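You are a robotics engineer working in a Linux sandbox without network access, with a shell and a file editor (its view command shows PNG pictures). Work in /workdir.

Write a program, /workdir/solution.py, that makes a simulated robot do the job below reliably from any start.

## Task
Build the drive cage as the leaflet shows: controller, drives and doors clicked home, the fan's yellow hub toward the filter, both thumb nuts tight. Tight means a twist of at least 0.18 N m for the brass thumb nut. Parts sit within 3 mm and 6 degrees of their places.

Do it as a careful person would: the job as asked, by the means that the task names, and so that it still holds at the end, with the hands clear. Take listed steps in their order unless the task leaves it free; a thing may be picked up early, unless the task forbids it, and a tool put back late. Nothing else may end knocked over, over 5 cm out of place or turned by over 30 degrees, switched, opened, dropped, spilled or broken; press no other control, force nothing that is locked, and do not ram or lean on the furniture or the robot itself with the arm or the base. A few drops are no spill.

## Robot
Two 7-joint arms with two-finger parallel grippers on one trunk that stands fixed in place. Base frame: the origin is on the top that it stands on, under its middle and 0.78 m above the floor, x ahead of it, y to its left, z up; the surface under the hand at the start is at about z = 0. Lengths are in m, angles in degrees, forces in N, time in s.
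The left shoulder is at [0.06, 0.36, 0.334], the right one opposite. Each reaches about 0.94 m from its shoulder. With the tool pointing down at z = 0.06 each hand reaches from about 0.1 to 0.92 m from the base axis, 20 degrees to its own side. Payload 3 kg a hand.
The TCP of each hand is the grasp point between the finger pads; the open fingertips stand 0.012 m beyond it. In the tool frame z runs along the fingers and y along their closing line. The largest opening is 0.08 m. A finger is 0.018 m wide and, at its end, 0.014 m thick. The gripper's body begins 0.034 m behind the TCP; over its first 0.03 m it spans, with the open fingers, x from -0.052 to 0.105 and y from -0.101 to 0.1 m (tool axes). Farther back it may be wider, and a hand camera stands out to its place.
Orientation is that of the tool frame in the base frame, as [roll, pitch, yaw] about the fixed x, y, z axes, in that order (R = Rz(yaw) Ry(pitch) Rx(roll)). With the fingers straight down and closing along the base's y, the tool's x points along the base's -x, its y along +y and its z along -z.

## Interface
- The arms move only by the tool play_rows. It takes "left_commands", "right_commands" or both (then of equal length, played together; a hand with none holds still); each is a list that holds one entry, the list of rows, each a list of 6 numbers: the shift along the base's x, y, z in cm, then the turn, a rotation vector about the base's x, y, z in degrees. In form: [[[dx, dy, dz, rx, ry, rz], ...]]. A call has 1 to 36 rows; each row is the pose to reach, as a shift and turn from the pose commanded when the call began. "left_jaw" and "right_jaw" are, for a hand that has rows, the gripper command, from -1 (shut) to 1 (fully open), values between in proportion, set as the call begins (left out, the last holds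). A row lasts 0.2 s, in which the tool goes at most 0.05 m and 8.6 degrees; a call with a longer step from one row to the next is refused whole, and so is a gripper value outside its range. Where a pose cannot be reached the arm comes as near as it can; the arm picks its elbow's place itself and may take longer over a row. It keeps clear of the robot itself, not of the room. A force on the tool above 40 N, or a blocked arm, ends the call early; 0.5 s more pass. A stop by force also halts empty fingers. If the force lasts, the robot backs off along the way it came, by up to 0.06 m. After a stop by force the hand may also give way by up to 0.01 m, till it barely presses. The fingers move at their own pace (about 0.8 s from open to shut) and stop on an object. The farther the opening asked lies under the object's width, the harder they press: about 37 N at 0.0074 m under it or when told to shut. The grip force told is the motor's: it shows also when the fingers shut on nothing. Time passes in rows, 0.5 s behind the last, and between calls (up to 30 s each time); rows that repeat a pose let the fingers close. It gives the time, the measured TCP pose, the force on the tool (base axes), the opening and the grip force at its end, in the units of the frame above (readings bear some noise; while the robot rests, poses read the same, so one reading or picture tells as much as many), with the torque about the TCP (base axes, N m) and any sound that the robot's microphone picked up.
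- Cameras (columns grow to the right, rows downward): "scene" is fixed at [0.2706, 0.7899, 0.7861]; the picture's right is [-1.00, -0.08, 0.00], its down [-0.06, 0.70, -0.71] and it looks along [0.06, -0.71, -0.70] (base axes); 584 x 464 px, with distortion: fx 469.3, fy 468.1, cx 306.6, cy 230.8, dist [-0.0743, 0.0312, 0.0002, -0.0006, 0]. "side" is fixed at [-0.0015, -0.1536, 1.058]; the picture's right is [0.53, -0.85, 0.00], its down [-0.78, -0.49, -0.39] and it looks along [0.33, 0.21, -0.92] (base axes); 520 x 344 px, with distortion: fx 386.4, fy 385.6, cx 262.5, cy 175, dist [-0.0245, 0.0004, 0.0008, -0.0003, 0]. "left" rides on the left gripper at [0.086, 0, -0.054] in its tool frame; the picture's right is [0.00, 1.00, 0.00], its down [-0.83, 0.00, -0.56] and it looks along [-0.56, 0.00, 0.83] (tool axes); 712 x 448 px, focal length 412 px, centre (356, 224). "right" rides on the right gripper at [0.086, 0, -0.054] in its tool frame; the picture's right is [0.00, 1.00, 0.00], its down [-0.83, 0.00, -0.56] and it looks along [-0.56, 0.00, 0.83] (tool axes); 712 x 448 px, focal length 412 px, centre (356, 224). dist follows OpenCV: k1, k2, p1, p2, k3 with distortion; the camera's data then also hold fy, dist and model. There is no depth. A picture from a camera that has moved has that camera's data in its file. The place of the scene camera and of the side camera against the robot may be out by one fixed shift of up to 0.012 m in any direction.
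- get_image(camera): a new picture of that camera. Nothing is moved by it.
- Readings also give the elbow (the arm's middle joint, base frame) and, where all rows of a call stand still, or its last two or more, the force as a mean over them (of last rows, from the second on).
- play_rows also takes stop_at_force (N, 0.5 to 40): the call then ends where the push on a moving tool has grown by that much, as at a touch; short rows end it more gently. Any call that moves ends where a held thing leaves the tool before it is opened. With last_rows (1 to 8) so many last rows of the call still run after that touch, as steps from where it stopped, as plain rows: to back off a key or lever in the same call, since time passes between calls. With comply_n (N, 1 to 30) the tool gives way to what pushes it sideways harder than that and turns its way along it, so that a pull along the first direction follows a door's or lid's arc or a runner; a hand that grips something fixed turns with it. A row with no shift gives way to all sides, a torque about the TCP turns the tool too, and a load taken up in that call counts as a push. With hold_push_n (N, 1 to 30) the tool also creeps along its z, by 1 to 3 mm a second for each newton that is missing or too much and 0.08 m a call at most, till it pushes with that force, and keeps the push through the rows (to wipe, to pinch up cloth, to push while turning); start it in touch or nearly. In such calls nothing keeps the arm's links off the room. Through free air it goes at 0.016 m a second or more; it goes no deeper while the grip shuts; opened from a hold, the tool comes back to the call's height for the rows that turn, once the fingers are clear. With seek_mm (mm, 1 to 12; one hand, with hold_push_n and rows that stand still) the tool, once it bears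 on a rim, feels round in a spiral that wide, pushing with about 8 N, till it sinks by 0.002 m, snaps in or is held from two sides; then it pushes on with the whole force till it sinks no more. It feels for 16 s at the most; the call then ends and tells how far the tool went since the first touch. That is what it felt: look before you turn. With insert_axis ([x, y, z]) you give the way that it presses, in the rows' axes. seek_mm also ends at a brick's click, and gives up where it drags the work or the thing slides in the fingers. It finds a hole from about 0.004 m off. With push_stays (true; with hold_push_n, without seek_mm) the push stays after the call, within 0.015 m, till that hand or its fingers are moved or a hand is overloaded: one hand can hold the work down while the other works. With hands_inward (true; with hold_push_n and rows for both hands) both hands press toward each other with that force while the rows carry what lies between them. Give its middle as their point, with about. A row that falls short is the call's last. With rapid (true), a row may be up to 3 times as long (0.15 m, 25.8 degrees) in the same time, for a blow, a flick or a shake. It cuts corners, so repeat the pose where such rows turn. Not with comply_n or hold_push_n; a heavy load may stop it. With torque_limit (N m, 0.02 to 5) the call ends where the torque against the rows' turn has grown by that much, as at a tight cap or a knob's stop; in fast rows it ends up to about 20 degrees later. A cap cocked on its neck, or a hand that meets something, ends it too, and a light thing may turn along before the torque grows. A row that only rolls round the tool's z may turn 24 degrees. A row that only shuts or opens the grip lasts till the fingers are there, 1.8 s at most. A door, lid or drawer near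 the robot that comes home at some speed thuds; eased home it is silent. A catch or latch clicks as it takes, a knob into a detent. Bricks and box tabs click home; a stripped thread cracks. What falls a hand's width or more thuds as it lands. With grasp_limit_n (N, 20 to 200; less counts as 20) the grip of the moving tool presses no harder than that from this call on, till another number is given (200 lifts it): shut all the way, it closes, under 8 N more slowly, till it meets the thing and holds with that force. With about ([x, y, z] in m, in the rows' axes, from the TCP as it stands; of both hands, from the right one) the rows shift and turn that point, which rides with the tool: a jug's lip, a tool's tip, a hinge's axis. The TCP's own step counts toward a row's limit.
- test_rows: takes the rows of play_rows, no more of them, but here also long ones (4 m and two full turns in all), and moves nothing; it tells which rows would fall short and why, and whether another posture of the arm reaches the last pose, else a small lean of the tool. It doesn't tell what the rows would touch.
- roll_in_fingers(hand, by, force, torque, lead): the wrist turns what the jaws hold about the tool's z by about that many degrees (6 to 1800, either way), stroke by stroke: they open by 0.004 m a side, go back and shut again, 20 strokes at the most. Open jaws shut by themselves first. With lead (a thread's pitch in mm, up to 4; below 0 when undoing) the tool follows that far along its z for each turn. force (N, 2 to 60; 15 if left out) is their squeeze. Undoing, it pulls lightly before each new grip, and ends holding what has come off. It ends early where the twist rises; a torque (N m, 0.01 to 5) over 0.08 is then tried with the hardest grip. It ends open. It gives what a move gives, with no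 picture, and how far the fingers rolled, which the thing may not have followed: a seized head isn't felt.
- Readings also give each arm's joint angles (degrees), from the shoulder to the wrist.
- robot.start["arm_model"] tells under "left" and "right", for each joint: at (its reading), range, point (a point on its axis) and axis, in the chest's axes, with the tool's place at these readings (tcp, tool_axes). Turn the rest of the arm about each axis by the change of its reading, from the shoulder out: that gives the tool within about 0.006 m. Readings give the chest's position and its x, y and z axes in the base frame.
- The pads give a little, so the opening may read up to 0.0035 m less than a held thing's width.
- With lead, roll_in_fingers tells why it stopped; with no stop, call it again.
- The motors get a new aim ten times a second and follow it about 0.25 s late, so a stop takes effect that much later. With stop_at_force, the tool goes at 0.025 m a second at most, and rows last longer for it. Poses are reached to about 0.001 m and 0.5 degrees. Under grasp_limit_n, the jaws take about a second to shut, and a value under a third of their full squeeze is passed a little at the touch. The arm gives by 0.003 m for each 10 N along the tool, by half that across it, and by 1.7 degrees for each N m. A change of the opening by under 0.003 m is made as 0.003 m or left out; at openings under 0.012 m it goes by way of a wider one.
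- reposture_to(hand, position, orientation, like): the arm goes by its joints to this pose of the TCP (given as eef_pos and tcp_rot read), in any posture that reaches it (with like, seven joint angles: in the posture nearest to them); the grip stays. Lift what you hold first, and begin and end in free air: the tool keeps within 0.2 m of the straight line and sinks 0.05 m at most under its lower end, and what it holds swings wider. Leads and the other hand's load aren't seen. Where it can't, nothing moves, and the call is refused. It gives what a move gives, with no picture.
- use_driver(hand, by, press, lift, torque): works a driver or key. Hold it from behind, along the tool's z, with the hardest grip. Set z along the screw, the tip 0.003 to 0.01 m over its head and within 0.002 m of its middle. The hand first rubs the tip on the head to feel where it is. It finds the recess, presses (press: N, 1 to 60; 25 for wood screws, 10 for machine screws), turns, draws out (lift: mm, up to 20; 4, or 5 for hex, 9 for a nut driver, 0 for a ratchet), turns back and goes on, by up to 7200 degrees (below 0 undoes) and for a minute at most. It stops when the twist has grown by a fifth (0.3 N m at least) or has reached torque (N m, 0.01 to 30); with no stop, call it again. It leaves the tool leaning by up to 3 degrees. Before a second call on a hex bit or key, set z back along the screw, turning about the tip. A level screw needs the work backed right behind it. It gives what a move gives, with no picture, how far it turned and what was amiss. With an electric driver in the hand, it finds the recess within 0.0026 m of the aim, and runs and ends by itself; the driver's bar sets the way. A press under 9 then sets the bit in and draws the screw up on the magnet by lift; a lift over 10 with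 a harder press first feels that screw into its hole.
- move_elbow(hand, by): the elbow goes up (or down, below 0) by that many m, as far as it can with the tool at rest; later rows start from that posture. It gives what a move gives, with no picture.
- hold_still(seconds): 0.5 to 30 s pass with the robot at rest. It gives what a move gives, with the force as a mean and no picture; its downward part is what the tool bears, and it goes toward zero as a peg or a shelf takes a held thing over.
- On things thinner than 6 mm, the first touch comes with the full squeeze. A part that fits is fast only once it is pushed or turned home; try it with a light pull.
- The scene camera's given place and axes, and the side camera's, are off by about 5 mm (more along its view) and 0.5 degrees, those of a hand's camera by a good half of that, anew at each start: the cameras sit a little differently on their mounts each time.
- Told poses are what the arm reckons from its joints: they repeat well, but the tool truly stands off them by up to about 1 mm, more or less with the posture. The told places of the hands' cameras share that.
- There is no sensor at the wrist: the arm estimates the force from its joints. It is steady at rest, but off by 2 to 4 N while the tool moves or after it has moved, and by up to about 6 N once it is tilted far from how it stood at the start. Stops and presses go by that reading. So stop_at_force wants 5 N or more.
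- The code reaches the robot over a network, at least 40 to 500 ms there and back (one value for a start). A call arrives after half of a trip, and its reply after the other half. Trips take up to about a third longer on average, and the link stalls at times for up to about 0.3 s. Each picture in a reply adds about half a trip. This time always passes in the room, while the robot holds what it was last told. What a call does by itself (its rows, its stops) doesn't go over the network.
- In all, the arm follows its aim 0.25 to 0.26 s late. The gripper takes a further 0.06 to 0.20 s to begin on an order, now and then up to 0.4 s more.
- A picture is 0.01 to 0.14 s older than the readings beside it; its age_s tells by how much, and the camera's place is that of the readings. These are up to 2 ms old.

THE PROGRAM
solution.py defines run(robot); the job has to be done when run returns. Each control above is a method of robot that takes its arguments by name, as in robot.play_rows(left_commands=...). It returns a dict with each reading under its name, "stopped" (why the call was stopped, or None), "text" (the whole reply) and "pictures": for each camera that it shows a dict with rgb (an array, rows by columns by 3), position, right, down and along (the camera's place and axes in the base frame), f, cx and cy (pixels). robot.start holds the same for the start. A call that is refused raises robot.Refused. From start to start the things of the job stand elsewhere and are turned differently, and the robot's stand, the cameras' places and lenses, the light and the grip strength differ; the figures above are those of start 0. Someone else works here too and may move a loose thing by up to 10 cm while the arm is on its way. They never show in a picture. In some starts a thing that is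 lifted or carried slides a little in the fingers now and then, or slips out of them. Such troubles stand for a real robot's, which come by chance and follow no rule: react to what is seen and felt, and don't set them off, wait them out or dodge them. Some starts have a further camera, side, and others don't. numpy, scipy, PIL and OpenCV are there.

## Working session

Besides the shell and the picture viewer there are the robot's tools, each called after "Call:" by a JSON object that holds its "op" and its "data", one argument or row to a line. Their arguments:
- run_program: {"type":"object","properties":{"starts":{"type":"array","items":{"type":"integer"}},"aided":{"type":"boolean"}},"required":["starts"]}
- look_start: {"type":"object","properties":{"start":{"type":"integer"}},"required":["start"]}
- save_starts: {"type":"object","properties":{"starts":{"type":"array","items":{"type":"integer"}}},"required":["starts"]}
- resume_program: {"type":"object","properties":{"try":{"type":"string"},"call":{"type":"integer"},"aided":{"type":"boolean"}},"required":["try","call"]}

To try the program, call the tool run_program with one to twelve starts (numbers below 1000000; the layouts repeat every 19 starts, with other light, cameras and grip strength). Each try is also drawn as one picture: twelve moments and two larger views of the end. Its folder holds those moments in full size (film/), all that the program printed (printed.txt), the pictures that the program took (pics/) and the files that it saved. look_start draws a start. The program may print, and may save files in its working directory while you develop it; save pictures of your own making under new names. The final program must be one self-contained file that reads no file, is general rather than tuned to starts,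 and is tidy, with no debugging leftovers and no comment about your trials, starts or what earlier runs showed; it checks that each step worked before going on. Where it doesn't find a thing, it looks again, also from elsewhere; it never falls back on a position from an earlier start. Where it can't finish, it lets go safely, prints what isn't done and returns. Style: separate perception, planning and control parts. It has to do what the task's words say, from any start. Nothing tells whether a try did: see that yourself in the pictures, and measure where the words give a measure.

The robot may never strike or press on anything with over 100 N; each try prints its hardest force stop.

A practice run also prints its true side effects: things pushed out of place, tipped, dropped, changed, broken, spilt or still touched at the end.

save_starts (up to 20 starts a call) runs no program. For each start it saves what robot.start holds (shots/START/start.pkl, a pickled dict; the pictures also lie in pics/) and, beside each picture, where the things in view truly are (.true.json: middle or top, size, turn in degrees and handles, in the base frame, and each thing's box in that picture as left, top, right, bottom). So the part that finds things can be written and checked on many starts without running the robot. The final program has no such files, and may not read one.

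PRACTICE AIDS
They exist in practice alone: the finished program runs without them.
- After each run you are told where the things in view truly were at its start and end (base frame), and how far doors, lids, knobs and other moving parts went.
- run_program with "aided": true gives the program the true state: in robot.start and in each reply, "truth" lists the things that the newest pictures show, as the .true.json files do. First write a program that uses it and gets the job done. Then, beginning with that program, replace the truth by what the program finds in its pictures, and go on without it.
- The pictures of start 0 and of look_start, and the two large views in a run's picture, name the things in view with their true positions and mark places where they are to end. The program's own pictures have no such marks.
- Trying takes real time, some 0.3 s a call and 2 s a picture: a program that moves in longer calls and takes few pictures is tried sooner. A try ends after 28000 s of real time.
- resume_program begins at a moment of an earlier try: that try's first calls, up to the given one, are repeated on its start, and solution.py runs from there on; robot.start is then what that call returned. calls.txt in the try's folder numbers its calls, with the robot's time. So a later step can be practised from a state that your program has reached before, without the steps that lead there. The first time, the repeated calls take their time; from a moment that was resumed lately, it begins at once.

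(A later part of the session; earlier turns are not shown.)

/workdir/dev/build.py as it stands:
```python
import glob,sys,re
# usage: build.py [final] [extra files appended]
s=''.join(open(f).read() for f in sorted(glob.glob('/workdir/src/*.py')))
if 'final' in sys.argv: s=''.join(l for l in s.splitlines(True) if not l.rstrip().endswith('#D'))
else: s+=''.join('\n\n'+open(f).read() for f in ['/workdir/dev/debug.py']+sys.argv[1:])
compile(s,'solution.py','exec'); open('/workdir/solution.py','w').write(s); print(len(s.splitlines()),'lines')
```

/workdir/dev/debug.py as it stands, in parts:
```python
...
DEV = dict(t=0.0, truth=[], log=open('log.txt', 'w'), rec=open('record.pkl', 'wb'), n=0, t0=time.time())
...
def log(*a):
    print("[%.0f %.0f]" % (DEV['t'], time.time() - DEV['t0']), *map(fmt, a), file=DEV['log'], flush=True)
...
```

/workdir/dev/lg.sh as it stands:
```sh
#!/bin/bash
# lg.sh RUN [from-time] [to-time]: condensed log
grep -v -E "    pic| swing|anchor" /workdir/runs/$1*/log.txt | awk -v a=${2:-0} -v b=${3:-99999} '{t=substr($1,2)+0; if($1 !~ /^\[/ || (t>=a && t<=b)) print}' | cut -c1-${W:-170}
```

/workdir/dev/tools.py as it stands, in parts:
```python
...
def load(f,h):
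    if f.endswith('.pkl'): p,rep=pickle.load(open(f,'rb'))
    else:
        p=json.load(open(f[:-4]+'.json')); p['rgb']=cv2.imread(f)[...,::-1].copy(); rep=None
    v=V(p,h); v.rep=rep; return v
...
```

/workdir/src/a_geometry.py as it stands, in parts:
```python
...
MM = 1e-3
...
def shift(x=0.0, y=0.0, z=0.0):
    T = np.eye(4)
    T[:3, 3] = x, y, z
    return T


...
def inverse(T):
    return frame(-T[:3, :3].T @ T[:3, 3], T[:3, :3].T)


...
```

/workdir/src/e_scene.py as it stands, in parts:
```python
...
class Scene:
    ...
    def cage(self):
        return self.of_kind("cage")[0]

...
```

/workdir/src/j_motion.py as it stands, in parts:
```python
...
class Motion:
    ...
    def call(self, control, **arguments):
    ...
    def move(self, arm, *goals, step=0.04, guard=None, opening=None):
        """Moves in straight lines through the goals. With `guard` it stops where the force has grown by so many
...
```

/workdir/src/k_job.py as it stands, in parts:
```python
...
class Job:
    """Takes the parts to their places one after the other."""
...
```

```bash
cd /workdir && W=175 dev/lg.sh 028_start3 | grep -v "truth" | awk '/fill door/{c++} c>=1' | grep -n -E "fill|pick|TROUBLE|lowered|miss|set down|put away|found|grip|!" | cut -d: -f2- | tail -n +12 | head -95
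```

```text
[619 430]    ! play_rows stopped in row 17 (right hand): FORCE (line) {'heard': 'snap'} [-0.7 -0.3  1.4] [ 1.1  0.  -0.6]
[623 431] === fill door -26.00
[623 434] pick door left <137.7 -66.2 10.6|-168.0 -89.7 -7.3> hold <3.1 10.6 -7.7|89.7 -0.0 -90.1> 0.03
[648 446]  grip 13.30 13.65 [ 1.  -0.3  2.3]
[652 448] set down <510.0 335.0 11.0|180.0 -90.0 0.0>
[666 454] pick door left <510.0 335.0 11.0|180.0 -90.0 0.0> hold <4.0 -18.0 12.0|180.0 -80.0 180.0> 0.04
[684 460]  grip 31.20 32.00 [-0.5 -0.3  1.9]
[688 463] set down <510.0 335.0 13.9|0.0 -35.0 150.0>
[707 471] pick door left <510.0 335.0 13.9|0.0 -35.0 150.0> hold <0.0 -18.0 15.0|180.0 15.0 0.0> 0.04
[724 476]  grip 31.20 32.00 [ 0.7 -0.7  0.6]
[743 489]  miss 0.43 <-0.2 0.0 -0.1|0.2 -0.6 0.0>
[749 491]    ! play_rows stopped in row 4 (left hand): FORCE (line)  [ 0.1 -0.2  3.2] [-0.6  0.9 -2.1]
[749 491]  lowered 4.16 0.00 [ 0.1 -0.2  3.2]
[749 491] TROUBLE it caught on the way in
[749 491] === fill door -26.00
[765 503]  miss 10.24 <-6.9 -2.0 -3.6|-0.2 8.9 -0.1>
[770 506]  miss 9.82 <5.5 1.7 5.1|0.7 -8.5 0.4>
[772 511]  miss 1.04 <0.4 0.2 0.4|0.4 -0.8 -0.1>
[778 513]    ! play_rows stopped in row 4 (left hand): FORCE (line)  [0.6 1.4 2.6] [ 0.9  0.3 -2.8]
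[778 513]  lowered 3.72 0.00 [0.6 1.4 2.6]
[778 513] TROUBLE it caught on the way in
[778 513] === fill door -26.00
[792 519] put away <450.0 5.0 14.2|180.0 0.0 180.0>
[798 521]    ! play_rows stopped in row 24 (left hand): FORCE (line)  [ 0.4 -1.   2.7] [-1.7  0.  -2.5]
[810 527] found door 0.77 <451.1 -13.4 12.6|-0.9 -35.6 -179.2>
[810 527] pick door right <450.7 -13.4 13.7|0.2 -35.1 179.7> hold <0.0 -18.0 15.0|180.0 15.0 0.0> 0.04
[829 533]  grip 31.20 32.00 [ 1.  -0.5 -1.6]
[843 545]  miss 1.61 <-0.3 0.2 0.2|-0.1 4.6 -0.0>
[850 548]  lowered 3.21 0.00 [-1.2  3.   1.4]
[850 548] TROUBLE it caught on the way in
[850 548] === fill door -26.00
[861 558]  miss 0.37 <-0.1 -0.1 -0.0|0.0 -0.8 0.1>
[867 560]  lowered 0.98 0.00 [ 1.1  0.4 -1.5]
[882 566]    ! play_rows stopped in row 17 (right hand): FORCE (line) {'heard': 'snap'} [0.3 0.5 1.3] [-0.3  0.  -0.7]
[885 567] === fill door -2.00
[885 570] pick door left <65.0 -89.9 11.3|52.3 -89.3 -4.8> hold <9.6 -21.1 0.0|-90.4 -0.1 70.5> 0.04
[911 579]  grip 28.10 28.95 [ 0.2 -0.2  0.9]
[915 582] set down <510.0 335.0 11.0|30.0 -90.0 0.0>
[931 589] pick door left <510.0 335.0 11.0|30.0 -90.0 0.0> hold <4.0 -18.0 12.0|180.0 -80.0 180.0> 0.04
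[948 594]  grip 31.20 32.00 [ 0.3 -0.7  2. ]
[952 597] set down <510.0 335.0 13.9|0.0 -35.0 90.0>
[965 602] pick door left <510.0 335.0 13.9|0.0 -35.0 90.0> hold <7.0 -18.0 14.0|180.0 -15.0 180.0> 0.04
[982 608]  grip 31.20 32.00 [0.7 0.2 2.2]
[1001 622]  miss 1.29 <-0.3 0.3 -0.5|-0.1 -2.9 0.0>
[1008 624]  lowered 1.43 0.00 [-0.5  1.4  2.4]
[1022 630]    ! play_rows stopped in row 15 (left hand): FORCE (line) {'heard': 'snap'} [1.1 0.1 1.1] [ 0.8 -0.1 -1.5]
[1025 631] === fill door 22.00
[1025 632] pick door left <173.6 -249.8 13.3|-0.9 34.7 129.6> hold <-14.0 10.4 5.7|-145.3 0.6 -89.6> 0.02
[1039 637]    ! play_rows  {'left hand out of reach, approached as far as the arm can': "row 5 (row 5: the arm would meet the robot's body; short by 0.007 m and 0.0 degrees)"}
[1041 638]    ! play_rows  {'left hand out of reach, approached as far as the arm can': "row 1 (row 1: the arm would meet the robot's body; short by 0.013 m and 0.0 degrees)"}
[1042 639]    ! play_rows  {'left hand out of reach, approached as far as the arm can': "row 1 (row 1: the arm would meet the robot's body; short by 0.004 m and 0.0 degrees)"}
[1044 639] TROUBLE the left arm fell short
[1044 639] === fill door 22.00
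[1047 642] pick door left <173.5 -249.7 13.7|-0.4 35.1 130.0> hold <-13.7 10.5 5.4|-145.3 -5.5 -81.6> 0.03
[1058 645]    ! play_rows  {'left hand out of reach, approached as far as the arm can': "row 5 (row 5: the arm would meet the robot's body; short by 0.007 m and 0.0 degrees)"}
[1060 647]    ! play_rows  {'left hand out of reach, approached as far as the arm can': "row 1 (row 1: the arm would meet the robot's body; short by 0.013 m and 0.0 degrees)"}
[1061 647]    ! play_rows  {'left hand out of reach, approached as far as the arm can': "row 1 (row 1: the arm would meet the robot's body; short by 0.004 m and 0.0 degrees)"}
[1062 648] TROUBLE the left arm fell short
[1062 648] === fill door 22.00
[1066 651] pick door left <173.4 -249.4 13.7|-0.5 35.1 130.0> hold <-13.8 10.5 5.5|-146.5 -11.0 -73.2> 0.03
[1076 654]    ! play_rows  {'left hand out of reach, approached as far as the arm can': "row 5 (row 5: the arm would meet the robot's body; short by 0.007 m and 0.0 degrees)"}
[1078 656]    ! play_rows  {'left hand out of reach, approached as far as the arm can': "row 1 (row 1: the arm would meet the robot's body; short by 0.013 m and 0.0 degrees)"}
[1079 657]    ! play_rows  {'left hand out of reach, approached as far as the arm can': "row 1 (row 1: the arm would meet the robot's body; short by 0.005 m and 0.0 degrees)"}
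[1081 657] TROUBLE the left arm fell short
[1081 657] === fill door 22.00
[1084 664] pick door left <173.6 -249.4 13.6|-0.5 35.0 130.0> hold <-6.8 -0.2 21.3|-150.1 0.9 -54.2> 0.04
[1105 671]  grip 0.00 9.73 [-1.4 -2.1  4.8]
[1107 671] TROUBLE the fingers didn't close on it
[1107 671] === fill door 22.00
[1111 675] pick door left <173.8 -249.6 13.7|-0.3 35.0 130.0> hold <-7.1 -10.7 20.9|-146.7 11.5 -106.5> 0.03
[1130 682] TROUBLE the left arm fell short
[1130 682] === fill door 22.00
[1133 683] TROUBLE the left arm fell short
[1133 683] === fill door 22.00
[1135 689] pick door left <173.8 -246.4 13.7|-0.5 34.8 126.9> hold <7.5 -18.8 26.2|173.8 14.3 170.4> 0.05
[1141 691]    ! play_rows  {'heard': 'thud'} [-0.5 -0.2  0.4] [-0.3  0.1 -1.7]
[1146 694] TROUBLE it isn't where it was
[1146 694] === fill door 22.00
[1166 701] found door 0.79 <169.9 -238.3 15.2|-1.6 0.3 107.4>
[1166 701] pick door left <169.8 -238.4 14.6|-0.4 0.1 107.3> hold <5.0 -18.0 18.0|180.0 -15.0 180.0> 0.04
[1186 707]    ! play_rows  {'left hand out of reach, approached as far as the arm can': "row 3 (row 3: the arm would meet the robot's body; short by 0.008 m and 0.0 degrees)"}
[1188 708] TROUBLE the left arm fell short
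[1188 708] === fill door 22.00
[1192 710] pick door left <169.4 -238.4 14.7|-0.2 -0.2 107.0> hold <4.0 -18.0 18.0|180.0 15.0 0.0> 0.04
[1194 710]    ! play_rows  {'heard': 'thud'} [-1.3  0.3  0.1] [-0.7 -0.1 -1.4]
[1212 716]  grip 31.20 32.00 [1.  0.3 2.4]
[1232 731]  miss 1.61 <-0.7 0.1 -0.2|0.7 -0.3 -0.9>
[1239 733]    ! play_rows stopped in row 4 (left hand): FORCE (line)  [-0.9 -0.8  2.7] [-0.2 -0.5 -1.9]
[1239 733]  lowered 3.12 0.00 [-0.9 -0.8  2.7]
[1239 733] TROUBLE it caught on the way in
[1239 733] === fill door 22.00
[1250 742]  miss 1.24 <-0.4 0.3 -0.0|0.2 -1.0 -0.8>
[1255 744]  lowered 3.45 0.00 [-0.8  2.5 11.2]
[1255 744] TROUBLE it caught on the way in
[1269 750] put away <450.0 5.0 14.2|180.0 0.0 180.0>
```

```bash
cd /workdir && export OMP_NUM_THREADS=1; KIND=door python3 dev/t_held.py 028_start3 | grep , | cut -c12- ; grep -E "anchor|pic" runs/028_start3/log.txt | awk -F'[][ ]+' '$2>=736 && $2<=745'
```

```text
[86, 87] door 0.79 209 in tool <3.6 -17.8 14.4|-180.0 15.5 0.2> step <-0.5 -0.2 0.4|0.2 -0.7 -0.1> err [-0.5  0.4  0.6] yaw -90.0 tilt 1
[88, 89] door 0.79 140 in tool <3.7 -17.6 14.6|-180.0 15.8 -0.2> step <0.0 -0.2 -0.3|0.1 -0.3 0.3> err [-0.   0.5  0.7] yaw -90.0 tilt 1
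[100, 101] door 0.86 250 in tool <3.6 -17.3 15.2|-178.1 15.2 1.7> step <-0.7 -0.3 -0.3|1.4 -0.3 -1.8> err [-0.4  0.2  0.7] yaw -90.0 tilt 1
[102, 103] door 0.63 106 in tool <3.4 -17.1 15.2|-178.0 15.7 1.5> step <-0.1 -0.2 0.1|0.1 -0.4 0.2> err [-1.2  1.1 -0.1] yaw -89.0 tilt 1
[104, 105] door 0.89 244 in tool <3.4 -17.6 14.9|-177.8 15.2 1.7> step <0.0 0.4 0.2|0.2 0.4 -0.1> err [-0.7  0.9  0.3] yaw -89.0 tilt 1
[106, 107] door 0.66 115 in tool <-1.7 -15.7 20.8|-178.4 6.1 1.4> step <-6.4 -2.2 -4.3|-0.5 9.1 -0.0> err [-3.2  6.7 -3.5] yaw -89.0 tilt 0
[108, 109] door 0.72 105 in tool <3.0 -17.4 15.4|-177.9 14.8 1.3> step <5.2 1.9 4.9|0.5 -8.6 0.3> err [-0.5  1.4  0.1] yaw -89.0 tilt 9
[110, 111] door 0.65 102 in tool <3.4 -17.6 15.1|-177.8 15.4 1.5> step <0.4 0.2 0.2|0.1 -0.7 -0.1> err [-1.   0.4  0.4] yaw -89.0 tilt 1
[116, 117] door 0.83 251 in tool <3.7 -17.8 15.0|-179.7 15.5 0.1> step <-0.1 -0.3 -0.0|0.3 -0.7 -0.2> err [-0.6  0.7  0.6] yaw -91.0 tilt 0
[118, 119] door 0.69 142 in tool <3.1 -17.9 14.8|-179.9 10.8 -0.1> step <-0.5 0.2 0.3|-0.2 4.7 0.2> err [-0.   1.2  1.2] yaw -91.0 tilt 1
[120, 121] door 0.87 246 in tool <3.6 -18.0 15.0|-179.6 14.6 0.3> step <0.5 0.0 -0.2|0.3 -3.8 -0.4> err [-0.5  0.2  1. ] yaw -90.0 tilt 4
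[122, 123] door 0.67 133 in tool <3.5 -17.9 15.1|-179.5 15.2 0.2> step <-0.2 -0.0 -0.1|0.1 -0.6 0.1> err [-0.3  1.  -0. ] yaw -90.0 tilt 1
[133, 134] door 0.76 221 in tool <4.9 17.9 15.1|179.9 13.4 -179.5> step <-0.6 -0.0 0.3|-0.1 1.3 -0.4> err [-0.2 -0.3  0.5] yaw -90.0 tilt 1
[135, 136] door 0.67 110 in tool <5.4 18.1 15.6|179.8 16.2 -179.7> step <-0.6 0.2 -0.4|-0.0 -2.8 0.2> err [0.1 0.1 0.5] yaw -90.0 tilt 1
[156, 157] door 0.74 197 in tool <-2.1 -17.6 19.1|-179.6 15.7 0.1> step <-0.6 -0.5 0.4|0.4 -0.6 -0.3> err [-0.7  0.6  0.6] yaw -90.0 tilt 0
[158, 159] door 0.59 89 in tool <-2.3 -17.5 19.5|-178.8 16.0 1.0> step <-0.4 -0.1 -0.3|0.5 -0.4 -0.9> err [-1.1  0.6 -0.2] yaw -90.0 tilt 0
[160, 161] door 0.78 194 in tool <-2.3 -17.4 19.2|-178.9 16.0 1.2> step <0.2 -0.1 0.3|-0.1 0.1 -0.2> err [-1.3  0.5  0.6] yaw -89.0 tilt 1
[162, 163] door 0.76 118 in tool <-2.8 -17.6 19.3|-178.6 16.7 2.1> step <-0.5 0.2 0.1|0.1 -0.8 -0.8> err [-0.9  1.3  0. ] yaw -89.0 tilt 1
[738 482]     pic 100 left
[738 483]     pic 101 right
[738 483]  anchor left 0.88 242 <0.5 0.5 0.1|0.0 -0.2 0.0>
[738 483]  anchor right 0.85 465 <-0.0 0.4 -0.6|0.0 -0.0 -0.0>
[743 486]     pic 102 left
[743 487]     pic 103 right
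[743 487]  anchor left 0.70 157 <0.5 0.5 0.1|-0.1 -0.1 0.0>
[743 487]  anchor right 0.83 358 <0.2 0.6 -0.1|0.0 0.1 0.0>
```

```bash
cd /workdir && grep -E "cage|mount" runs/028_start3/log.txt | head -4 | cut -c1-150; W=165 dev/lg.sh 028_start4 | grep -v "truth" | awk '/fill door/{c++} c>=1' | grep -E "fill|pick|TROUBLE|lowered|miss|set down|put away|found|!|held" | awk '/made out/{f=1} f' | head -42; echo; W=165 dev/lg.sh 028_start8 | grep -B22 -m1 "no free way"; grep -A8 -B6 -m1 "no free way" runs/028_start8/log.txt | cut -c1-170
```

```text
[60 44] mount left <1.0 0.1 0.7|0.2 -0.1 0.1> cage <289.8 -20.4 -0.5|-0.0 -0.0 -90.0>
[60 47] mount right <-2.4 -3.3 -3.1|0.0 0.0 0.2> cage <289.8 -20.1 -0.5|-0.0 -0.0 -90.0>
[60 168]     cage 0.46 <289.8 -20.2 -0.5|-0.0 -0.0 -90.0> 
[60 169]     cage 0.46 <289.8 -20.2 -0.5|-0.0 -0.0 -90.0> 
[566 423] TROUBLE it can't be made out in the fingers
[566 423] === fill door -50.00
[570 425]  held 0.34 52 <-19.0 -0.3 2.0|0.9 5.1 2.1>
[570 425] TROUBLE it can't be made out in the fingers
[570 425] === fill door -50.00
[575 427] put away <540.0 -390.0 14.2|-180.0 0.0 -135.0>
[581 429]    ! play_rows stopped in row 23 (right hand): FORCE (line)  [-3.5  1.5  0. ] [-0.1  1.3  2.3]
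[591 434] found door 0.73 <530.7 -372.0 15.0|1.5 -34.6 46.6>
[591 434] pick door right <531.0 -372.0 14.0|0.0 -34.9 47.5> hold <0.0 -18.0 15.0|180.0 15.0 0.0> 0.04
[627 449]  held 0.75 223 <0.6 0.3 0.1|0.5 -0.3 0.0>
[633 456]  held 0.71 135 <-0.2 -0.2 -0.0|0.1 -0.5 0.2>
[633 456]  miss 0.80 <-0.2 -0.2 0.4|0.1 -0.8 0.4>
[637 457]    ! play_rows stopped in row 4 (right hand): FORCE (line)  [-1.7  2.7  0.8] [-1.4  0.1  0.1]
[637 457]  lowered 3.44 0.00 [-1.4  0.1  0.1]
[637 457] TROUBLE it caught on the way in
[637 457] === fill door -50.00
[643 462]  held 0.76 234 <0.5 0.2 0.2|-0.1 0.4 -0.2>
[649 468]  held 0.68 123 <-0.4 0.1 -0.3|0.1 -0.4 0.2>
[649 468]  miss 0.88 <0.4 0.3 0.5|0.0 -0.4 0.1>
[655 470]  lowered 1.69 0.00 [-0.1  1.6 -0.6]
[670 477]    ! play_rows stopped in row 17 (right hand): FORCE (line) {'heard': 'snap'} [-2.6  2.2  0.6] [-1.4  1.   1.9]
[674 478] === fill door -26.00
[674 483] pick door left <162.5 15.7 13.0|161.7 -87.5 73.4> hold <18.7 0.3 -5.2|87.6 0.0 -89.2> 0.02
[705 494] set down <600.0 270.0 11.0|-120.0 -90.0 0.0>
[720 500] pick door left <600.0 270.0 11.0|-120.0 -90.0 0.0> hold <4.0 -18.0 12.0|180.0 -80.0 180.0> 0.04
[743 508]  held 1.00 72 <0.9 -0.0 0.9|0.9 0.3 -0.8>
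[743 509] set down <600.0 270.0 13.9|0.0 -35.0 -150.0>
[758 514] pick door left <600.0 270.0 13.9|0.0 -35.0 -150.0> hold <0.0 -18.0 15.0|180.0 -15.0 180.0> 0.04
[789 527]  held 0.76 210 <-0.6 0.0 -3.6|-0.7 2.1 -0.5>
[795 534]  held 0.69 109 <-0.4 -0.1 -0.0|-0.1 -3.5 0.1>
[795 534]  miss 1.22 <0.0 -0.4 0.2|0.2 -3.5 -0.1>
[802 536]  lowered 1.12 0.00 [-0.2  1.3  2.3]
[816 542]    ! play_rows stopped in row 14 (left hand): FORCE (line) {'heard': 'snap'} [-0.1  0.9  0.9] [-2.2  0.  -1.5]
[820 543] === fill door -2.00
[820 547] pick door right <427.7 -37.1 11.6|-125.4 -89.1 52.6> hold <9.6 -0.1 -0.1|89.5 0.2 -70.7> 0.04
[850 559] set down <540.0 -390.0 11.0|120.0 -90.0 0.0>
[865 566] pick door right <540.0 -390.0 11.0|120.0 -90.0 0.0> hold <4.0 -18.0 12.0|180.0 -80.0 180.0> 0.04
[891 575]  held 0.99 66 <0.2 0.3 -0.7|0.0 0.8 -0.4>
[891 575] set down <540.0 -390.0 13.9|-0.0 -35.0 -30.0>
[906 581] pick door right <540.0 -390.0 13.9|-0.0 -35.0 -30.0> hold <4.0 -18.0 15.0|180.0 15.0 0.0> 0.04
[934 594]  held 0.71 207 <0.4 -0.2 -0.2|0.2 -0.5 0.4>
[940 598]  held 0.72 124 <-0.1 -0.1 0.2|-0.1 -0.2 0.4>

[606 442] track door 0.79 289 <0.3 -0.1 0.1|-0.2 -0.0 0.1>
[606 442]       truth door err [-0.1 -0.2  0.2] yaw -177.0 tilt 90
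[611 443]  grip 31.20 32.00 [ 0.6 -1.6  1.6]
[615 446]  held 0.98 76 <0.6 -0.2 -0.0|0.8 0.5 -0.9>
[615 446]       truth door err [-0.1 -0.5  0.8] yaw -175.0 tilt 91
[615 446] set down <420.0 -485.0 13.9|0.0 -35.0 0.0>
[626 453] pick door right <420.0 -485.0 13.9|0.0 -35.0 0.0> hold <-4.0 -18.0 13.0|180.0 0.0 0.0> 0.04
[632 455] track door 1.00 200 <0.1 1.2 -0.2|-0.5 0.2 0.4>
[632 455]       truth door err [0.2 0.2 0.8] yaw 0.0 tilt 35
[638 457] track door 0.94 354 <-0.1 0.0 0.2|-0.2 -0.1 0.0>
[638 457]       truth door err [0.  0.2 1. ] yaw 0.0 tilt 35
[643 459]  grip 31.20 32.00 [ 0.  -1.7  2.4]
[646 461] refused right [ 35.4 -25.6 -49.3 155.8 123.1 -12.1  36.4] [ 15.87   1.11  20.35 135.89  21.71  42.36  -6.21]
[649 462] refused right [ 35.4 -25.6 -49.3 155.8 123.1 -12.   36.4] [ 11.67 -16.84  23.37 146.52  31.66  21.12 -23.82]
[650 462] refused right [ 35.4 -25.6 -49.3 155.8 123.1 -12.1  36.4] [ 25.31  -1.59  12.57 131.38  31.94  35.87 -19.  ]
[651 463] refused right [ 35.4 -25.6 -49.3 155.8 123.1 -12.1  36.4] [ 11.48 -12.83  19.4  137.92  29.49  11.74   0.68]
[652 464] refused right [ 35.4 -25.6 -49.3 155.8 123.1 -12.1  36.4] [ 21.98  -7.62  10.72 139.36  42.29  19.88  -2.64]
[653 464] refused right [ 35.4 -25.6 -49.3 155.8 123.1 -12.1  36.4] [ 21.04  -9.09  16.82 131.12  43.44  34.11 -14.52]
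[654 465] refused right [ 35.4 -25.6 -49.3 155.8 123.1 -12.1  36.4] [ 20.64  -9.64   3.58 126.45  43.97  20.67  -0.19]
[654 465] refused right [ 35.4 -25.6 -49.3 155.8 123.1 -12.1  36.4] [ 32.19 -12.47  -1.08 139.18  51.07  21.19  11.49]
[655 466] refused right [ 35.4 -25.6 -49.3 155.8 123.1 -12.1  36.4] [ 13.42 -22.74 -11.9  160.38  58.87  14.63   5.79]
[656 466] refused right [ 35.4 -25.6 -49.3 155.8 123.1 -12.1  36.4] [ 18.16 -15.05  -0.77 158.23  54.7   17.81  26.42]
[657 467] TROUBLE there is no free way for the right arm
[654 465] refused right [ 35.4 -25.6 -49.3 155.8 123.1 -12.1  36.4] [ 32.19 -12.47  -1.08 139.18  51.07  21.19  11.49]
[655 465]  swing left 0.54
[655 466] refused right [ 35.4 -25.6 -49.3 155.8 123.1 -12.1  36.4] [ 13.42 -22.74 -11.9  160.38  58.87  14.63   5.79]
[656 466]  swing left 0.54
[656 466] refused right [ 35.4 -25.6 -49.3 155.8 123.1 -12.1  36.4] [ 18.16 -15.05  -0.77 158.23  54.7   17.81  26.42]
[657 467]  swing left 0.54
[657 467] TROUBLE there is no free way for the right arm
[657 467] === fill door -26.00
[660 468] refused right [ 35.4 -25.6 -49.3 155.8 123.1 -12.1  36.4] [ 15.87   1.11  20.35 135.89  21.71  42.36  -6.21]
[660 468]  swing left 0.54
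[660 468] refused right [ 35.4 -25.6 -49.3 155.8 123.1 -12.1  36.4] [ 11.67 -16.84  23.37 146.52  31.66  21.1  -23.82]
[661 469]  swing left 0.54
[661 469] refused right [ 35.4 -25.6 -49.3 155.8 123.1 -12.1  36.4] [ 25.31  -1.59  12.57 131.38  31.94  35.87 -19.  ]
[662 469]  swing left 0.54
[662 469] refused right [ 35.4 -25.6 -49.3 155.8 123.1 -12.1  36.4] [ 11.48 -12.83  19.4  137.92  29.49  11.74   0.68]
```

```bash
cd /workdir && W=165 dev/lg.sh 028_start4 955 1130 | grep -v "truth" | head -40; W=165 dev/lg.sh 028_start4 540 566 | tail -12;  grep -m3 -B1 -A1 -i "refus" runs/028_start8/calls.txt | cut -c1-600; python3 -c "
import pickle; s=pickle.load(open('runs/028_start8/start.pkl','rb')); print(s['arm_model']['right']['range'])"
```

```text
[957 609]  held 0.74 123 <-0.3 -0.4 -0.1|-0.1 -0.1 0.4>
[957 609]  miss 0.80 <0.3 0.2 -0.3|0.1 -0.3 0.4>
[961 611]  lowered 2.57 0.00 [-2.6 -2.   5.7]
[966 614]  check (0.9311327426166911, 172) <0.3 0.1 0.9|-0.5 0.4 0.5>
[976 617]    ! play_rows stopped in row 16 (right hand): FORCE (line) {'heard': 'snap'} [-1.2  2.9 -1.5] [-0.1  1.   0.9]
[976 617]  pressed 20.00 -0.36 [-0.1  1.   0.9] 1
[980 618] === fill door 22.00
[980 620] pick door left <157.2 -140.6 13.0|-120.5 -89.3 -111.8> hold <3.5 10.6 -7.7|89.6 -0.0 -90.6> 0.03
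[990 623] track door 0.87 125 <-1.9 0.5 0.0|0.0 0.3 -0.7>
[997 626] track door 0.90 308 <-0.8 -0.1 0.2|-0.4 -3.0 0.4>
[1004 628]  grip 13.40 14.29 [ 0.2 -1.1  0.1]
[1009 631] set down <600.0 270.0 11.0|120.0 -90.0 0.0>
[1024 639] pick door left <600.0 270.0 11.0|120.0 -90.0 0.0> hold <3.0 0.0 -0.1|90.0 -0.0 -90.0> 0.04
[1028 640] track door 0.88 133 <0.0 -0.6 2.1|0.3 -0.0 -0.0>
[1036 643] track door 0.84 259 <0.1 -0.0 -0.2|0.1 0.0 -0.2>
[1043 646]  grip 28.30 28.90 [ 0.   0.5 -1.6]
[1047 648] set down <600.0 270.0 11.0|120.0 -90.0 0.0>
[1059 654] pick door left <600.0 270.0 11.0|120.0 -90.0 0.0> hold <3.0 0.0 -0.1|90.0 -0.0 -90.0> 0.04
[1062 655] track door 0.88 132 <0.0 0.5 1.2|0.4 -0.0 0.0>
[1070 658] track door 0.83 247 <0.0 -0.2 -0.3|0.1 -0.1 -0.2>
[1077 661]  grip 28.30 28.92 [0.5 0.8 0.3]
[1081 663] set down <600.0 270.0 11.0|120.0 -90.0 0.0>
[1093 671] pick door left <600.0 270.0 11.0|120.0 -90.0 0.0> hold <3.0 0.0 -0.1|90.0 -0.0 -90.0> 0.04
[1096 672] track door 0.88 133 <0.0 0.2 0.5|0.1 -0.1 0.0>
[1103 675] track door 0.77 261 <-0.1 -0.4 -0.0|0.1 -0.2 -0.3>
[1112 678]  grip 28.30 28.93 [ 1.3  0.8 -0.6]
[1116 680] set down <600.0 270.0 11.0|120.0 -90.0 0.0>
[1128 686] pick door left <600.0 270.0 11.0|120.0 -90.0 0.0> hold <3.0 0.0 -0.1|90.0 -0.0 -90.0> 0.04
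[544 414] pick door right <540.0 -390.0 11.0|30.0 -90.0 0.0> hold <4.0 -18.0 12.0|180.0 -80.0 180.0> 0.04
[549 416] track door 0.87 158 <-0.0 0.4 0.8|-0.5 -0.1 0.2>
[549 416]       truth door err [-0.9 -0.1 -0. ] yaw -148.0 tilt 90
[556 418] track door 0.79 287 <0.1 -0.4 -0.3|-0.2 0.2 0.3>
[556 418]       truth door err [-0.4 -0.3  0.1] yaw -148.0 tilt 90
[562 420]  grip 31.20 32.00 [-0.7  2.1  0.4]
[566 423]  held 0.32 49 <-19.0 -0.5 2.3|0.9 5.3 2.0>
[566 423] TROUBLE it can't be made out in the fingers
[566 423] === fill door -50.00
[[-164.0, 164.0], [-99.0, 99.0], [-164.0, 164.0], [6.0, 174.0], [-164.0, 164.0], [-33.0, 179.0], [-209.0, 119.0]]
```

```bash
cd /workdir && for r in 027_start5 028_start2; do grep -B4 -A3 -E "above|over 40|force on the tool (was|rose|went)" runs/$r/log.txt | grep -v pic | cut -c1-260 | head -12; done; grep -h "  ! " runs/02[78]*/log.txt | sed -E 's/^\[[0-9 ]+\] +! //; s/row [0-9]+/row N/g; s/\[[-0-9. ]+\]//g; s/[0-9.]+/#/g; s/(left|right)/H/g' | cut -c1-230 | sort | uniq -c | sort -rn | head -20; for r in 027_start5 027_start7 028_start2 028_start6 028_start8; do echo == $r; grep -v -E "pic |swing|anchor|fill" runs/$r/log.txt | grep -B3 -A3 "isn't where" | cut -c1-130; done
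```

```text
     70 play_rows stopped in row N (H hand): FORCE (line) {'heard': 'snap'}  
     26 play_rows stopped in row N (H hand): FORCE (line)   
     20 roll_in_fingers  {'fingers rolled': #, 'strokes': #}  
     10 roll_in_fingers the twist at the wrist rose to the torque asked for {'fingers rolled': #, 'strokes': #}  
     10 play_rows  {'H hand out of reach, approached as far as the arm can': "row N (row N: the arm would meet the robot's body; short by # m and # degrees)"}  
      3 play_rows stopped in row N (H hand): the held thing H the tool; the commanded pose is now the measured one   
      2 play_rows stopped in row N (H hand): the force on the tool passed its limit at # N (the readings are from after the stop); the commanded pose is now the measured one {'heard': 'snap'}  
      2 play_rows  {'heard': 'thud'}  
      1 reposture_to stopped (H hand): the held thing H the tool; the commanded pose is now the measured one {'heard': 'thud'}  
== 027_start5
[929 464] pick door left <510.0 310.0 11.0|-120.0 -90.0 0.0> hold <4.0 -18.0 12.0|180.0 -80.0 180.0> 0.04
[936 466] track door 0.43 77 <1.2 -1.2 4.1|-1.6 2.1 3.8>
[936 466] track door 0.43 77 <1.2 -1.2 4.1|-1.6 2.1 3.8>
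[936 466] TROUBLE it isn't where it was
[946 471] found door 0.78 <515.3 318.5 7.6|-179.4 -65.8 60.3>
[946 471] track door 1.00 339 <1.7 -0.6 -0.8|0.1 -0.6 -0.1>
[946 472] pick door left <514.8 318.8 9.5|-179.7 -65.1 60.6> hold <10.0 -18.0 12.0|0.0 -65.0 0.0> 0.04
== 027_start7
[151 128] pick drive left <270.7 271.7 58.3|0.4 1.7 -63.4> hold <0.0 24.0 47.0|-180.0 -34.0 -90.0> 0.01
[158 130] track drive 0.50 56 <1.4 1.0 2.8|-0.4 0.1 -1.3>
[158 130] track drive 0.50 56 <1.4 1.0 2.8|-0.4 0.1 -1.3>
[158 130] TROUBLE it isn't where it was
[167 135] found drive 0.54 <271.4 270.6 57.6|0.2 0.2 -62.7>
[167 135] track drive 0.86 336 <0.0 -0.1 0.3|-0.0 -0.1 0.0>
[167 140] pick drive left <285.2 241.9 58.2|-0.4 -2.4 -62.5> hold <0.0 12.0 47.0|-180.0 -24.0 -90.0> 0.01
--
[437 269]       truth filter err [4.4 1.7 0. ] yaw -63.0 tilt 0
[440 271] track filter 0.33 102 <0.1 -2.1 -0.1|0.4 -0.0 -0.2>
[440 271] track filter 0.59 17 <5.9 -0.7 -0.0|0.2 -0.1 2.7>
[440 271] TROUBLE it isn't where it was
[453 276] found filter 0.19 <214.2 382.9 71.2|-0.8 0.2 -62.9>
[453 277] track filter 0.56 92 <0.1 0.7 0.8|0.9 -0.1 -0.1>
[453 277] pick filter left <215.0 383.1 71.9|0.1 0.0 -63.0> hold <0.0 -17.0 58.0|-180.0 -44.0 -90.0> 0.02
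== 028_start2
[483 396]       truth door err [-0.5  0.4 -0. ] yaw -96.0 tilt 90
[490 400] track door 0.39 127 <0.0 0.0 -0.0|-0.0 -0.0 0.0>
[490 400] track door 0.00 1 <0.0 0.4 0.0|2.0 0.1 -0.1>
[490 400] TROUBLE it isn't where it was
[499 406] found door 0.63 <188.9 64.5 9.0|155.9 -88.5 -76.6>
[499 406] track door 0.91 261 <-0.0 -0.0 -0.0|0.0 -0.2 -0.0>
[499 412] pick door right <500.9 -73.9 10.0|161.1 -89.3 125.0> hold <14.3 0.1 2.7|-89.4 -0.0 90.2> 0.04
--
[1245 781] pick nut right <330.7 -112.9 4.3|9.9 1.1 5.4> hold <-0.3 -4.4 16.6|179.3 10.1 -80.1> 0.04
[1255 785] track nut 0.52 39 <0.3 0.6 1.3|-3.7 -0.9 0.2>
[1255 785] track nut 0.52 39 <0.3 0.6 1.3|-3.7 -0.9 0.2>
[1255 785] TROUBLE it isn't where it was
[1266 789] found nut 0.49 <331.8 -114.2 4.5|0.6 1.3 5.1>
[1266 789] track nut 0.67 92 <-0.7 0.3 1.9|-0.5 -1.2 0.8>
[1266 797] pick nut right <331.2 -114.0 6.4|0.2 0.1 5.8> hold <-0.0 -3.6 13.6|-179.9 19.8 -80.0> 0.04
== 028_start6
[1093 637]       truth nut err [-1.8 -3.1  7.5] yaw 40.0 tilt 0
[1100 639] track nut 0.33 55 <-0.6 -1.1 4.2|2.2 -0.5 -1.3>
[1100 640] track nut 0.00 0 <0.0 -0.0 -0.0|-0.1 -0.0 0.0>
[1100 640] TROUBLE it isn't where it was
[1112 644] found nut 0.58 <532.7 -393.6 5.3|0.5 3.2 -2.4>
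[1112 644] track nut 0.74 103 <-0.1 0.1 1.2|-0.4 -3.1 -0.4>
[1112 645] pick nut right <532.6 -393.5 6.5|0.1 0.2 -2.7> hold <0.0 0.0 7.5|180.0 0.0 -150.0> 0.04
[1116 647] track nut 0.48 30 <0.7 -0.4 0.0|-0.1 -0.1 1.1>
[1116 647] track nut 0.48 30 <0.7 -0.4 0.0|-0.1 -0.1 1.1>
[1116 647] TROUBLE it isn't where it was
[1125 650] found nut 0.61 <532.7 -393.4 6.6|1.1 2.0 5.2>
[1125 651] track nut 0.77 110 <0.4 -0.2 -0.1|-1.0 -1.8 -0.4>
[1125 652] pick nut right <533.1 -393.5 6.5|0.1 0.1 4.8> hold <0.0 0.0 7.5|180.0 0.0 -150.0> 0.04
== 028_start8
[146 204] pick drive left <411.8 290.0 59.5|-0.8 2.9 -108.0> hold <0.0 0.0 47.0|-180.0 0.0 -90.0> 0.02
[149 206] track drive 0.52 66 <2.6 -1.4 1.5|-0.5 -0.7 2.4>
[149 206] track drive 0.52 66 <2.6 -1.4 1.5|-0.5 -0.7 2.4>
[149 206] TROUBLE it isn't where it was
[156 210] found drive 0.60 <411.4 287.7 58.7|-0.2 0.2 -109.0>
[156 210] track drive 0.86 333 <0.1 0.3 -0.5|0.1 -0.1 0.1>
[156 210] pick drive left <411.7 287.6 58.1|-0.1 0.1 -108.9> hold <0.0 0.0 47.0|-180.0 0.0 -90.0> 0.02
--
[357 318] pick fan right <382.2 -323.2 43.2|0.2 -2.7 -85.1> hold <0.0 0.0 30.0|180.0 12.0 90.0> 0.03
[362 320] track fan 0.52 99 <-1.6 -2.4 -0.1|-0.1 2.7 1.7>
[362 321] track fan 0.52 99 <-1.6 -2.4 -0.1|-0.1 2.7 1.7>
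[362 321] TROUBLE it isn't where it was
[374 327] facing fan 100 2
[374 327] found fan 0.61 <381.8 -322.0 43.3|-1.0 0.3 -85.3>
[374 327] track fan 0.93 336 <-0.0 0.1 -0.2|1.1 0.0 -0.0>
```

```bash
cd /workdir && cat dev/rs.sh; cat > /tmp/x1.py <<'E'
def build(self):
    arm = [a for a in self.arms if a.load][0]; m = self.motion; place = self.places[self.done]; th = arm.load
    seated = self.scene.cage.pose @ place.pose; hold = arm.grasp.hold
    def rel(): return inverse(seated) @ arm.tool @ inverse(hold)
    def raw(rows, **k):
        t0 = DEV['t']; r = m.call("play_rows", **{arm.hand + "_commands": [rows]}, **k)
        log('   ->', k, 'dt %.1f' % (DEV['t'] - t0), rel(), arm.force, r['stopped'], arm.gap / MM); arm.aim = arm.tool
    for off in (-1.5, -0.75, 0, 0.75, 1.5):
        S = seated @ shift(x=off * MM)
        m.move(arm, shift(z=0.014) @ S @ hold, step=0.01)
        ok = m.move(arm, shift(z=0.001) @ S @ hold, step=0.005, guard=12); log('plain', off, ok, rel(), arm.force)
        m.move(arm, shift(z=0.014) @ S @ hold, step=0.01)
    for off, oy in ((2, 0), (-2, 0), (0, 2)):
        S = seated @ shift(x=off * MM, y=oy * MM)
        m.move(arm, shift(z=0.014) @ S @ hold, step=0.01); log('comply', off, oy)
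        raw([[0, 0, -0.1 * k, 0, 0, 0] for k in range(1, 14)] + [[0, 0, -1.3, 0, 0, 0]], comply_n=4, stop_at_force=12)
        m.move(arm, shift(z=0.012) @ arm.aim, step=0.01)
    for off, oy in ((2, 0), (-3, 0), (0, 2)):
        S = seated @ shift(x=off * MM, y=oy * MM)
        m.move(arm, shift(z=0.014) @ S @ hold, step=0.01); m.move(arm, shift(z=0.007) @ S @ hold, step=0.01); log('seek', off, oy)
        raw([[0, 0, 0, 0, 0, 0]] * 10, hold_push_n=8, seek_mm=3, insert_axis=[0, 0, -1])
        m.move(arm, shift(z=0.012) @ arm.aim, step=0.01, guard=25)
    raise SystemExit
Job.build = build
E
python3 dev/build.py /tmp/x1.py && dev/rs.sh 028_start3 743
```

```text
#!/bin/bash
# rs.sh RUN TIME: prepare a resume; prints the calls near that time
d=$(basename /workdir/runs/$1*); echo $d > /workdir/dev/resume.txt; python3 /workdir/dev/build.py $3; echo $d; awk -v t=$2 '$2>t-3 && $2<t+3' /workdir/runs/$d/calls.txt
2588 lines
2562 lines
028_start3
379 743.1 s play_rows
380 743.4 s get_image
381 743.8 s get_image
```

```bash
cd /workdir && python3 dev/build.py /tmp/x1.py
```

```text
2588 lines
```

Call:
{"op": "resume_program", "data": {
  "try": "028_start3",
  "call": 381
}}

```text
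start 3: the program ran to its end; ended at 815 s after 36 calls; force stops 0; side effects: cage door1 is still touched; picture: runs/029_start3/film.png
truly, at the start (base frame, m): cage fan middle [0.281, -0.347, 0.043], turned -86.0 degrees; dust filter middle [0.35, 0.294, 0.072], turned -55.0 degrees; lock bar middle [0.41, -0.305, 0.019], turned -90.0 degrees; slim drive middle [0.441, 0.167, 0.058], turned -55.0 degrees; slim drive middle [0.423, 0.191, 0.058], turned -55.0 degrees; slim drive middle [0.406, 0.216, 0.058], turned -55.0 degrees; slim drive middle [0.388, 0.24, 0.058], turned -55.0 degrees; bay door middle [0.481, -0.281, 0.011], turned 97.0 degrees; bay door middle [0.138, -0.066, 0.011], turned 7.0 degrees; bay door middle [0.174, -0.249, 0.013], turned 130.0 degrees; bay door middle [0.065, -0.09, 0.011], turned -131.0 degrees; brass thumb nut middle [0.228, -0.436, 0.007], turned 76.0 degrees; brass thumb nut middle [0.485, -0.228, 0.007], turned 30.0 degrees; controller board middle [0.371, 0.264, 0.063], turned -55.0 degrees; drive cage leaflet middle [0.657, 0.051, 0.133], turned -94.0 degrees; lock bar rest middle [0.39, -0.305, 0.008], turned -90.0 degrees
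truly, at the end (base frame, m): cage fan middle [0.29, -0.072, 0.097], turned -90.0 degrees; dust filter middle [0.29, -0.1, 0.084], turned -90.0 degrees; lock bar middle [0.41, -0.305, 0.019], turned -90.0 degrees; slim drive middle [0.29, 0.006, 0.07], turned -90.0 degrees; slim drive middle [0.29, 0.03, 0.07], turned -90.0 degrees; slim drive middle [0.29, -0.042, 0.07], turned -90.0 degrees; slim drive middle [0.29, -0.018, 0.07], turned -90.0 degrees; bay door middle [0.29, 0.03, 0.136], turned -90.0 degrees; bay door middle [0.298, 0.0, 0.15], turned -88.0 degrees; bay door middle [0.174, -0.249, 0.013], turned 130.0 degrees; bay door middle [0.065, -0.09, 0.011], turned -131.0 degrees; brass thumb nut middle [0.228, -0.436, 0.007], turned 76.0 degrees; brass thumb nut middle [0.485, -0.228, 0.007], turned 30.0 degrees; controller board middle [0.29, 0.053, 0.075], turned -90.0 degrees; drive cage frame middle [0.29, -0.02, 0.083], turned -90.0 degrees; drive rest middle [0.395, 0.231, 0.014], turned -55.0 degrees
real time 292 s, robot 815 s, 0 pictures
```

```bash
cd /workdir && cut -c1-330 $(ls -d runs/029*)/log.txt
```

```text
[744 255] resumed at 743.10 743.80
[747 256]    ! play_rows stopped in row 4 (left hand): FORCE (line)  [0.4 0.1 2.7] [-0.6  0.9 -1.9]
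[747 256] plain -1.50 False <-0.7 -0.2 2.3|0.1 -0.1 -0.3> [0.4 0.1 2.7]
[751 258]    ! play_rows stopped in row 4 (left hand): FORCE (line)  [-0.3 -0.7  1.7] [-0.5  0.9 -1.9]
[751 258] plain -0.75 False <-0.6 -0.4 2.6|0.1 -0.1 0.0> [-0.3 -0.7  1.7]
[755 260]    ! play_rows stopped in row 4 (left hand): FORCE (line)  [-0.9  0.4  1.9] [-0.6  0.8 -1.9]
[755 260] plain 0 False <-0.5 -0.3 2.3|0.1 -0.1 0.0> [-0.9  0.4  1.9]
[759 262] plain 0.75 True <-0.1 -0.2 2.5|0.0 -0.0 0.1> [-1.4  1.7  6. ]
[764 264]    ! play_rows stopped in row 4 (left hand): FORCE (line)  [-0.1  0.9  1.6] [-0.8  0.7 -1.8]
[764 264] plain 1.50 False <-0.2 -0.3 2.3|0.1 -0.1 0.0> [-0.1  0.9  1.6]
[766 265] comply 2 0
[770 267]    -> {'comply_n': 4, 'stop_at_force': 12} dt 3.6 <0.3 -0.5 3.3|0.3 -0.6 0.9> [0.  2.2 5.2] None 31.20
[772 268] comply -2 0
[775 270]    ! play_rows stopped in row 11 (left hand): FORCE (line)  [-0.5 -0.9  1.8] [-0.6  0.6 -1.9]
[775 270]    -> {'comply_n': 4, 'stop_at_force': 12} dt 2.9 <-1.7 -0.3 7.5|0.9 0.0 0.4> [-0.5 -0.9  1.8] stopped in row 11 (left hand): the force on the tool changed by as much as was asked; the commanded pose now lies on the row's line, as far along as the tool got 31.20
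[778 271] comply 0 2
[781 272]    -> {'comply_n': 4, 'stop_at_force': 12} dt 3.6 <0.3 1.4 4.3|0.7 0.1 0.2> [ 0.5 -1.   5. ] None 31.20
[785 274] seek 2 0
[794 279]    ! play_rows stopped in row 10 (left hand): it sank and bears again, or is held from two sides; the commanded pose is now the measured one {'the left tool went since the first touch': [-0.0032, 0.0029, -0.0029]} [ 3.8 -0.7  1.3] [-0.5  0.6 -2.1]
[794 279]    -> {'hold_push_n': 8, 'seek_mm': 3, 'insert_axis': [0, 0, -1]} dt 8.8 <-1.0 -3.1 0.3|1.8 -0.7 -2.0> [ 3.8 -0.7  1.3] stopped in row 10 (left hand): it sank and bears again, or is held from two sides; the commanded pose is now the measured one 31.20
[797 281] seek -3 0
[801 284]    ! play_rows stopped in row 10 (left hand): it sank and bears again, or is held from two sides; the commanded pose is now the measured one {'the left tool went since the first touch': [-0.0008, -0.0014, -0.0066]} [-0.9 -1.1  2.5] [-0.5  0.8 -2.1]
[801 284]    -> {'hold_push_n': 8, 'seek_mm': 3, 'insert_axis': [0, 0, -1]} dt 4.1 <-0.6 -1.4 -0.1|1.0 -0.6 -1.3> [-0.9 -1.1  2.5] stopped in row 10 (left hand): it sank and bears again, or is held from two sides; the commanded pose is now the measured one 31.20
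[805 286] seek 0 2
[814 292]    ! play_rows  {'the left tool went since the first touch': [0.0068, -0.0043, -0.0003]} [2.2 6.  8.9] [-0.4  0.9 -2. ]
[814 292]    -> {'hold_push_n': 8, 'seek_mm': 3, 'insert_axis': [0, 0, -1]} dt 8.8 <4.0 8.9 3.1|0.8 0.4 1.4> [2.2 6.  8.9] None 31.20
```

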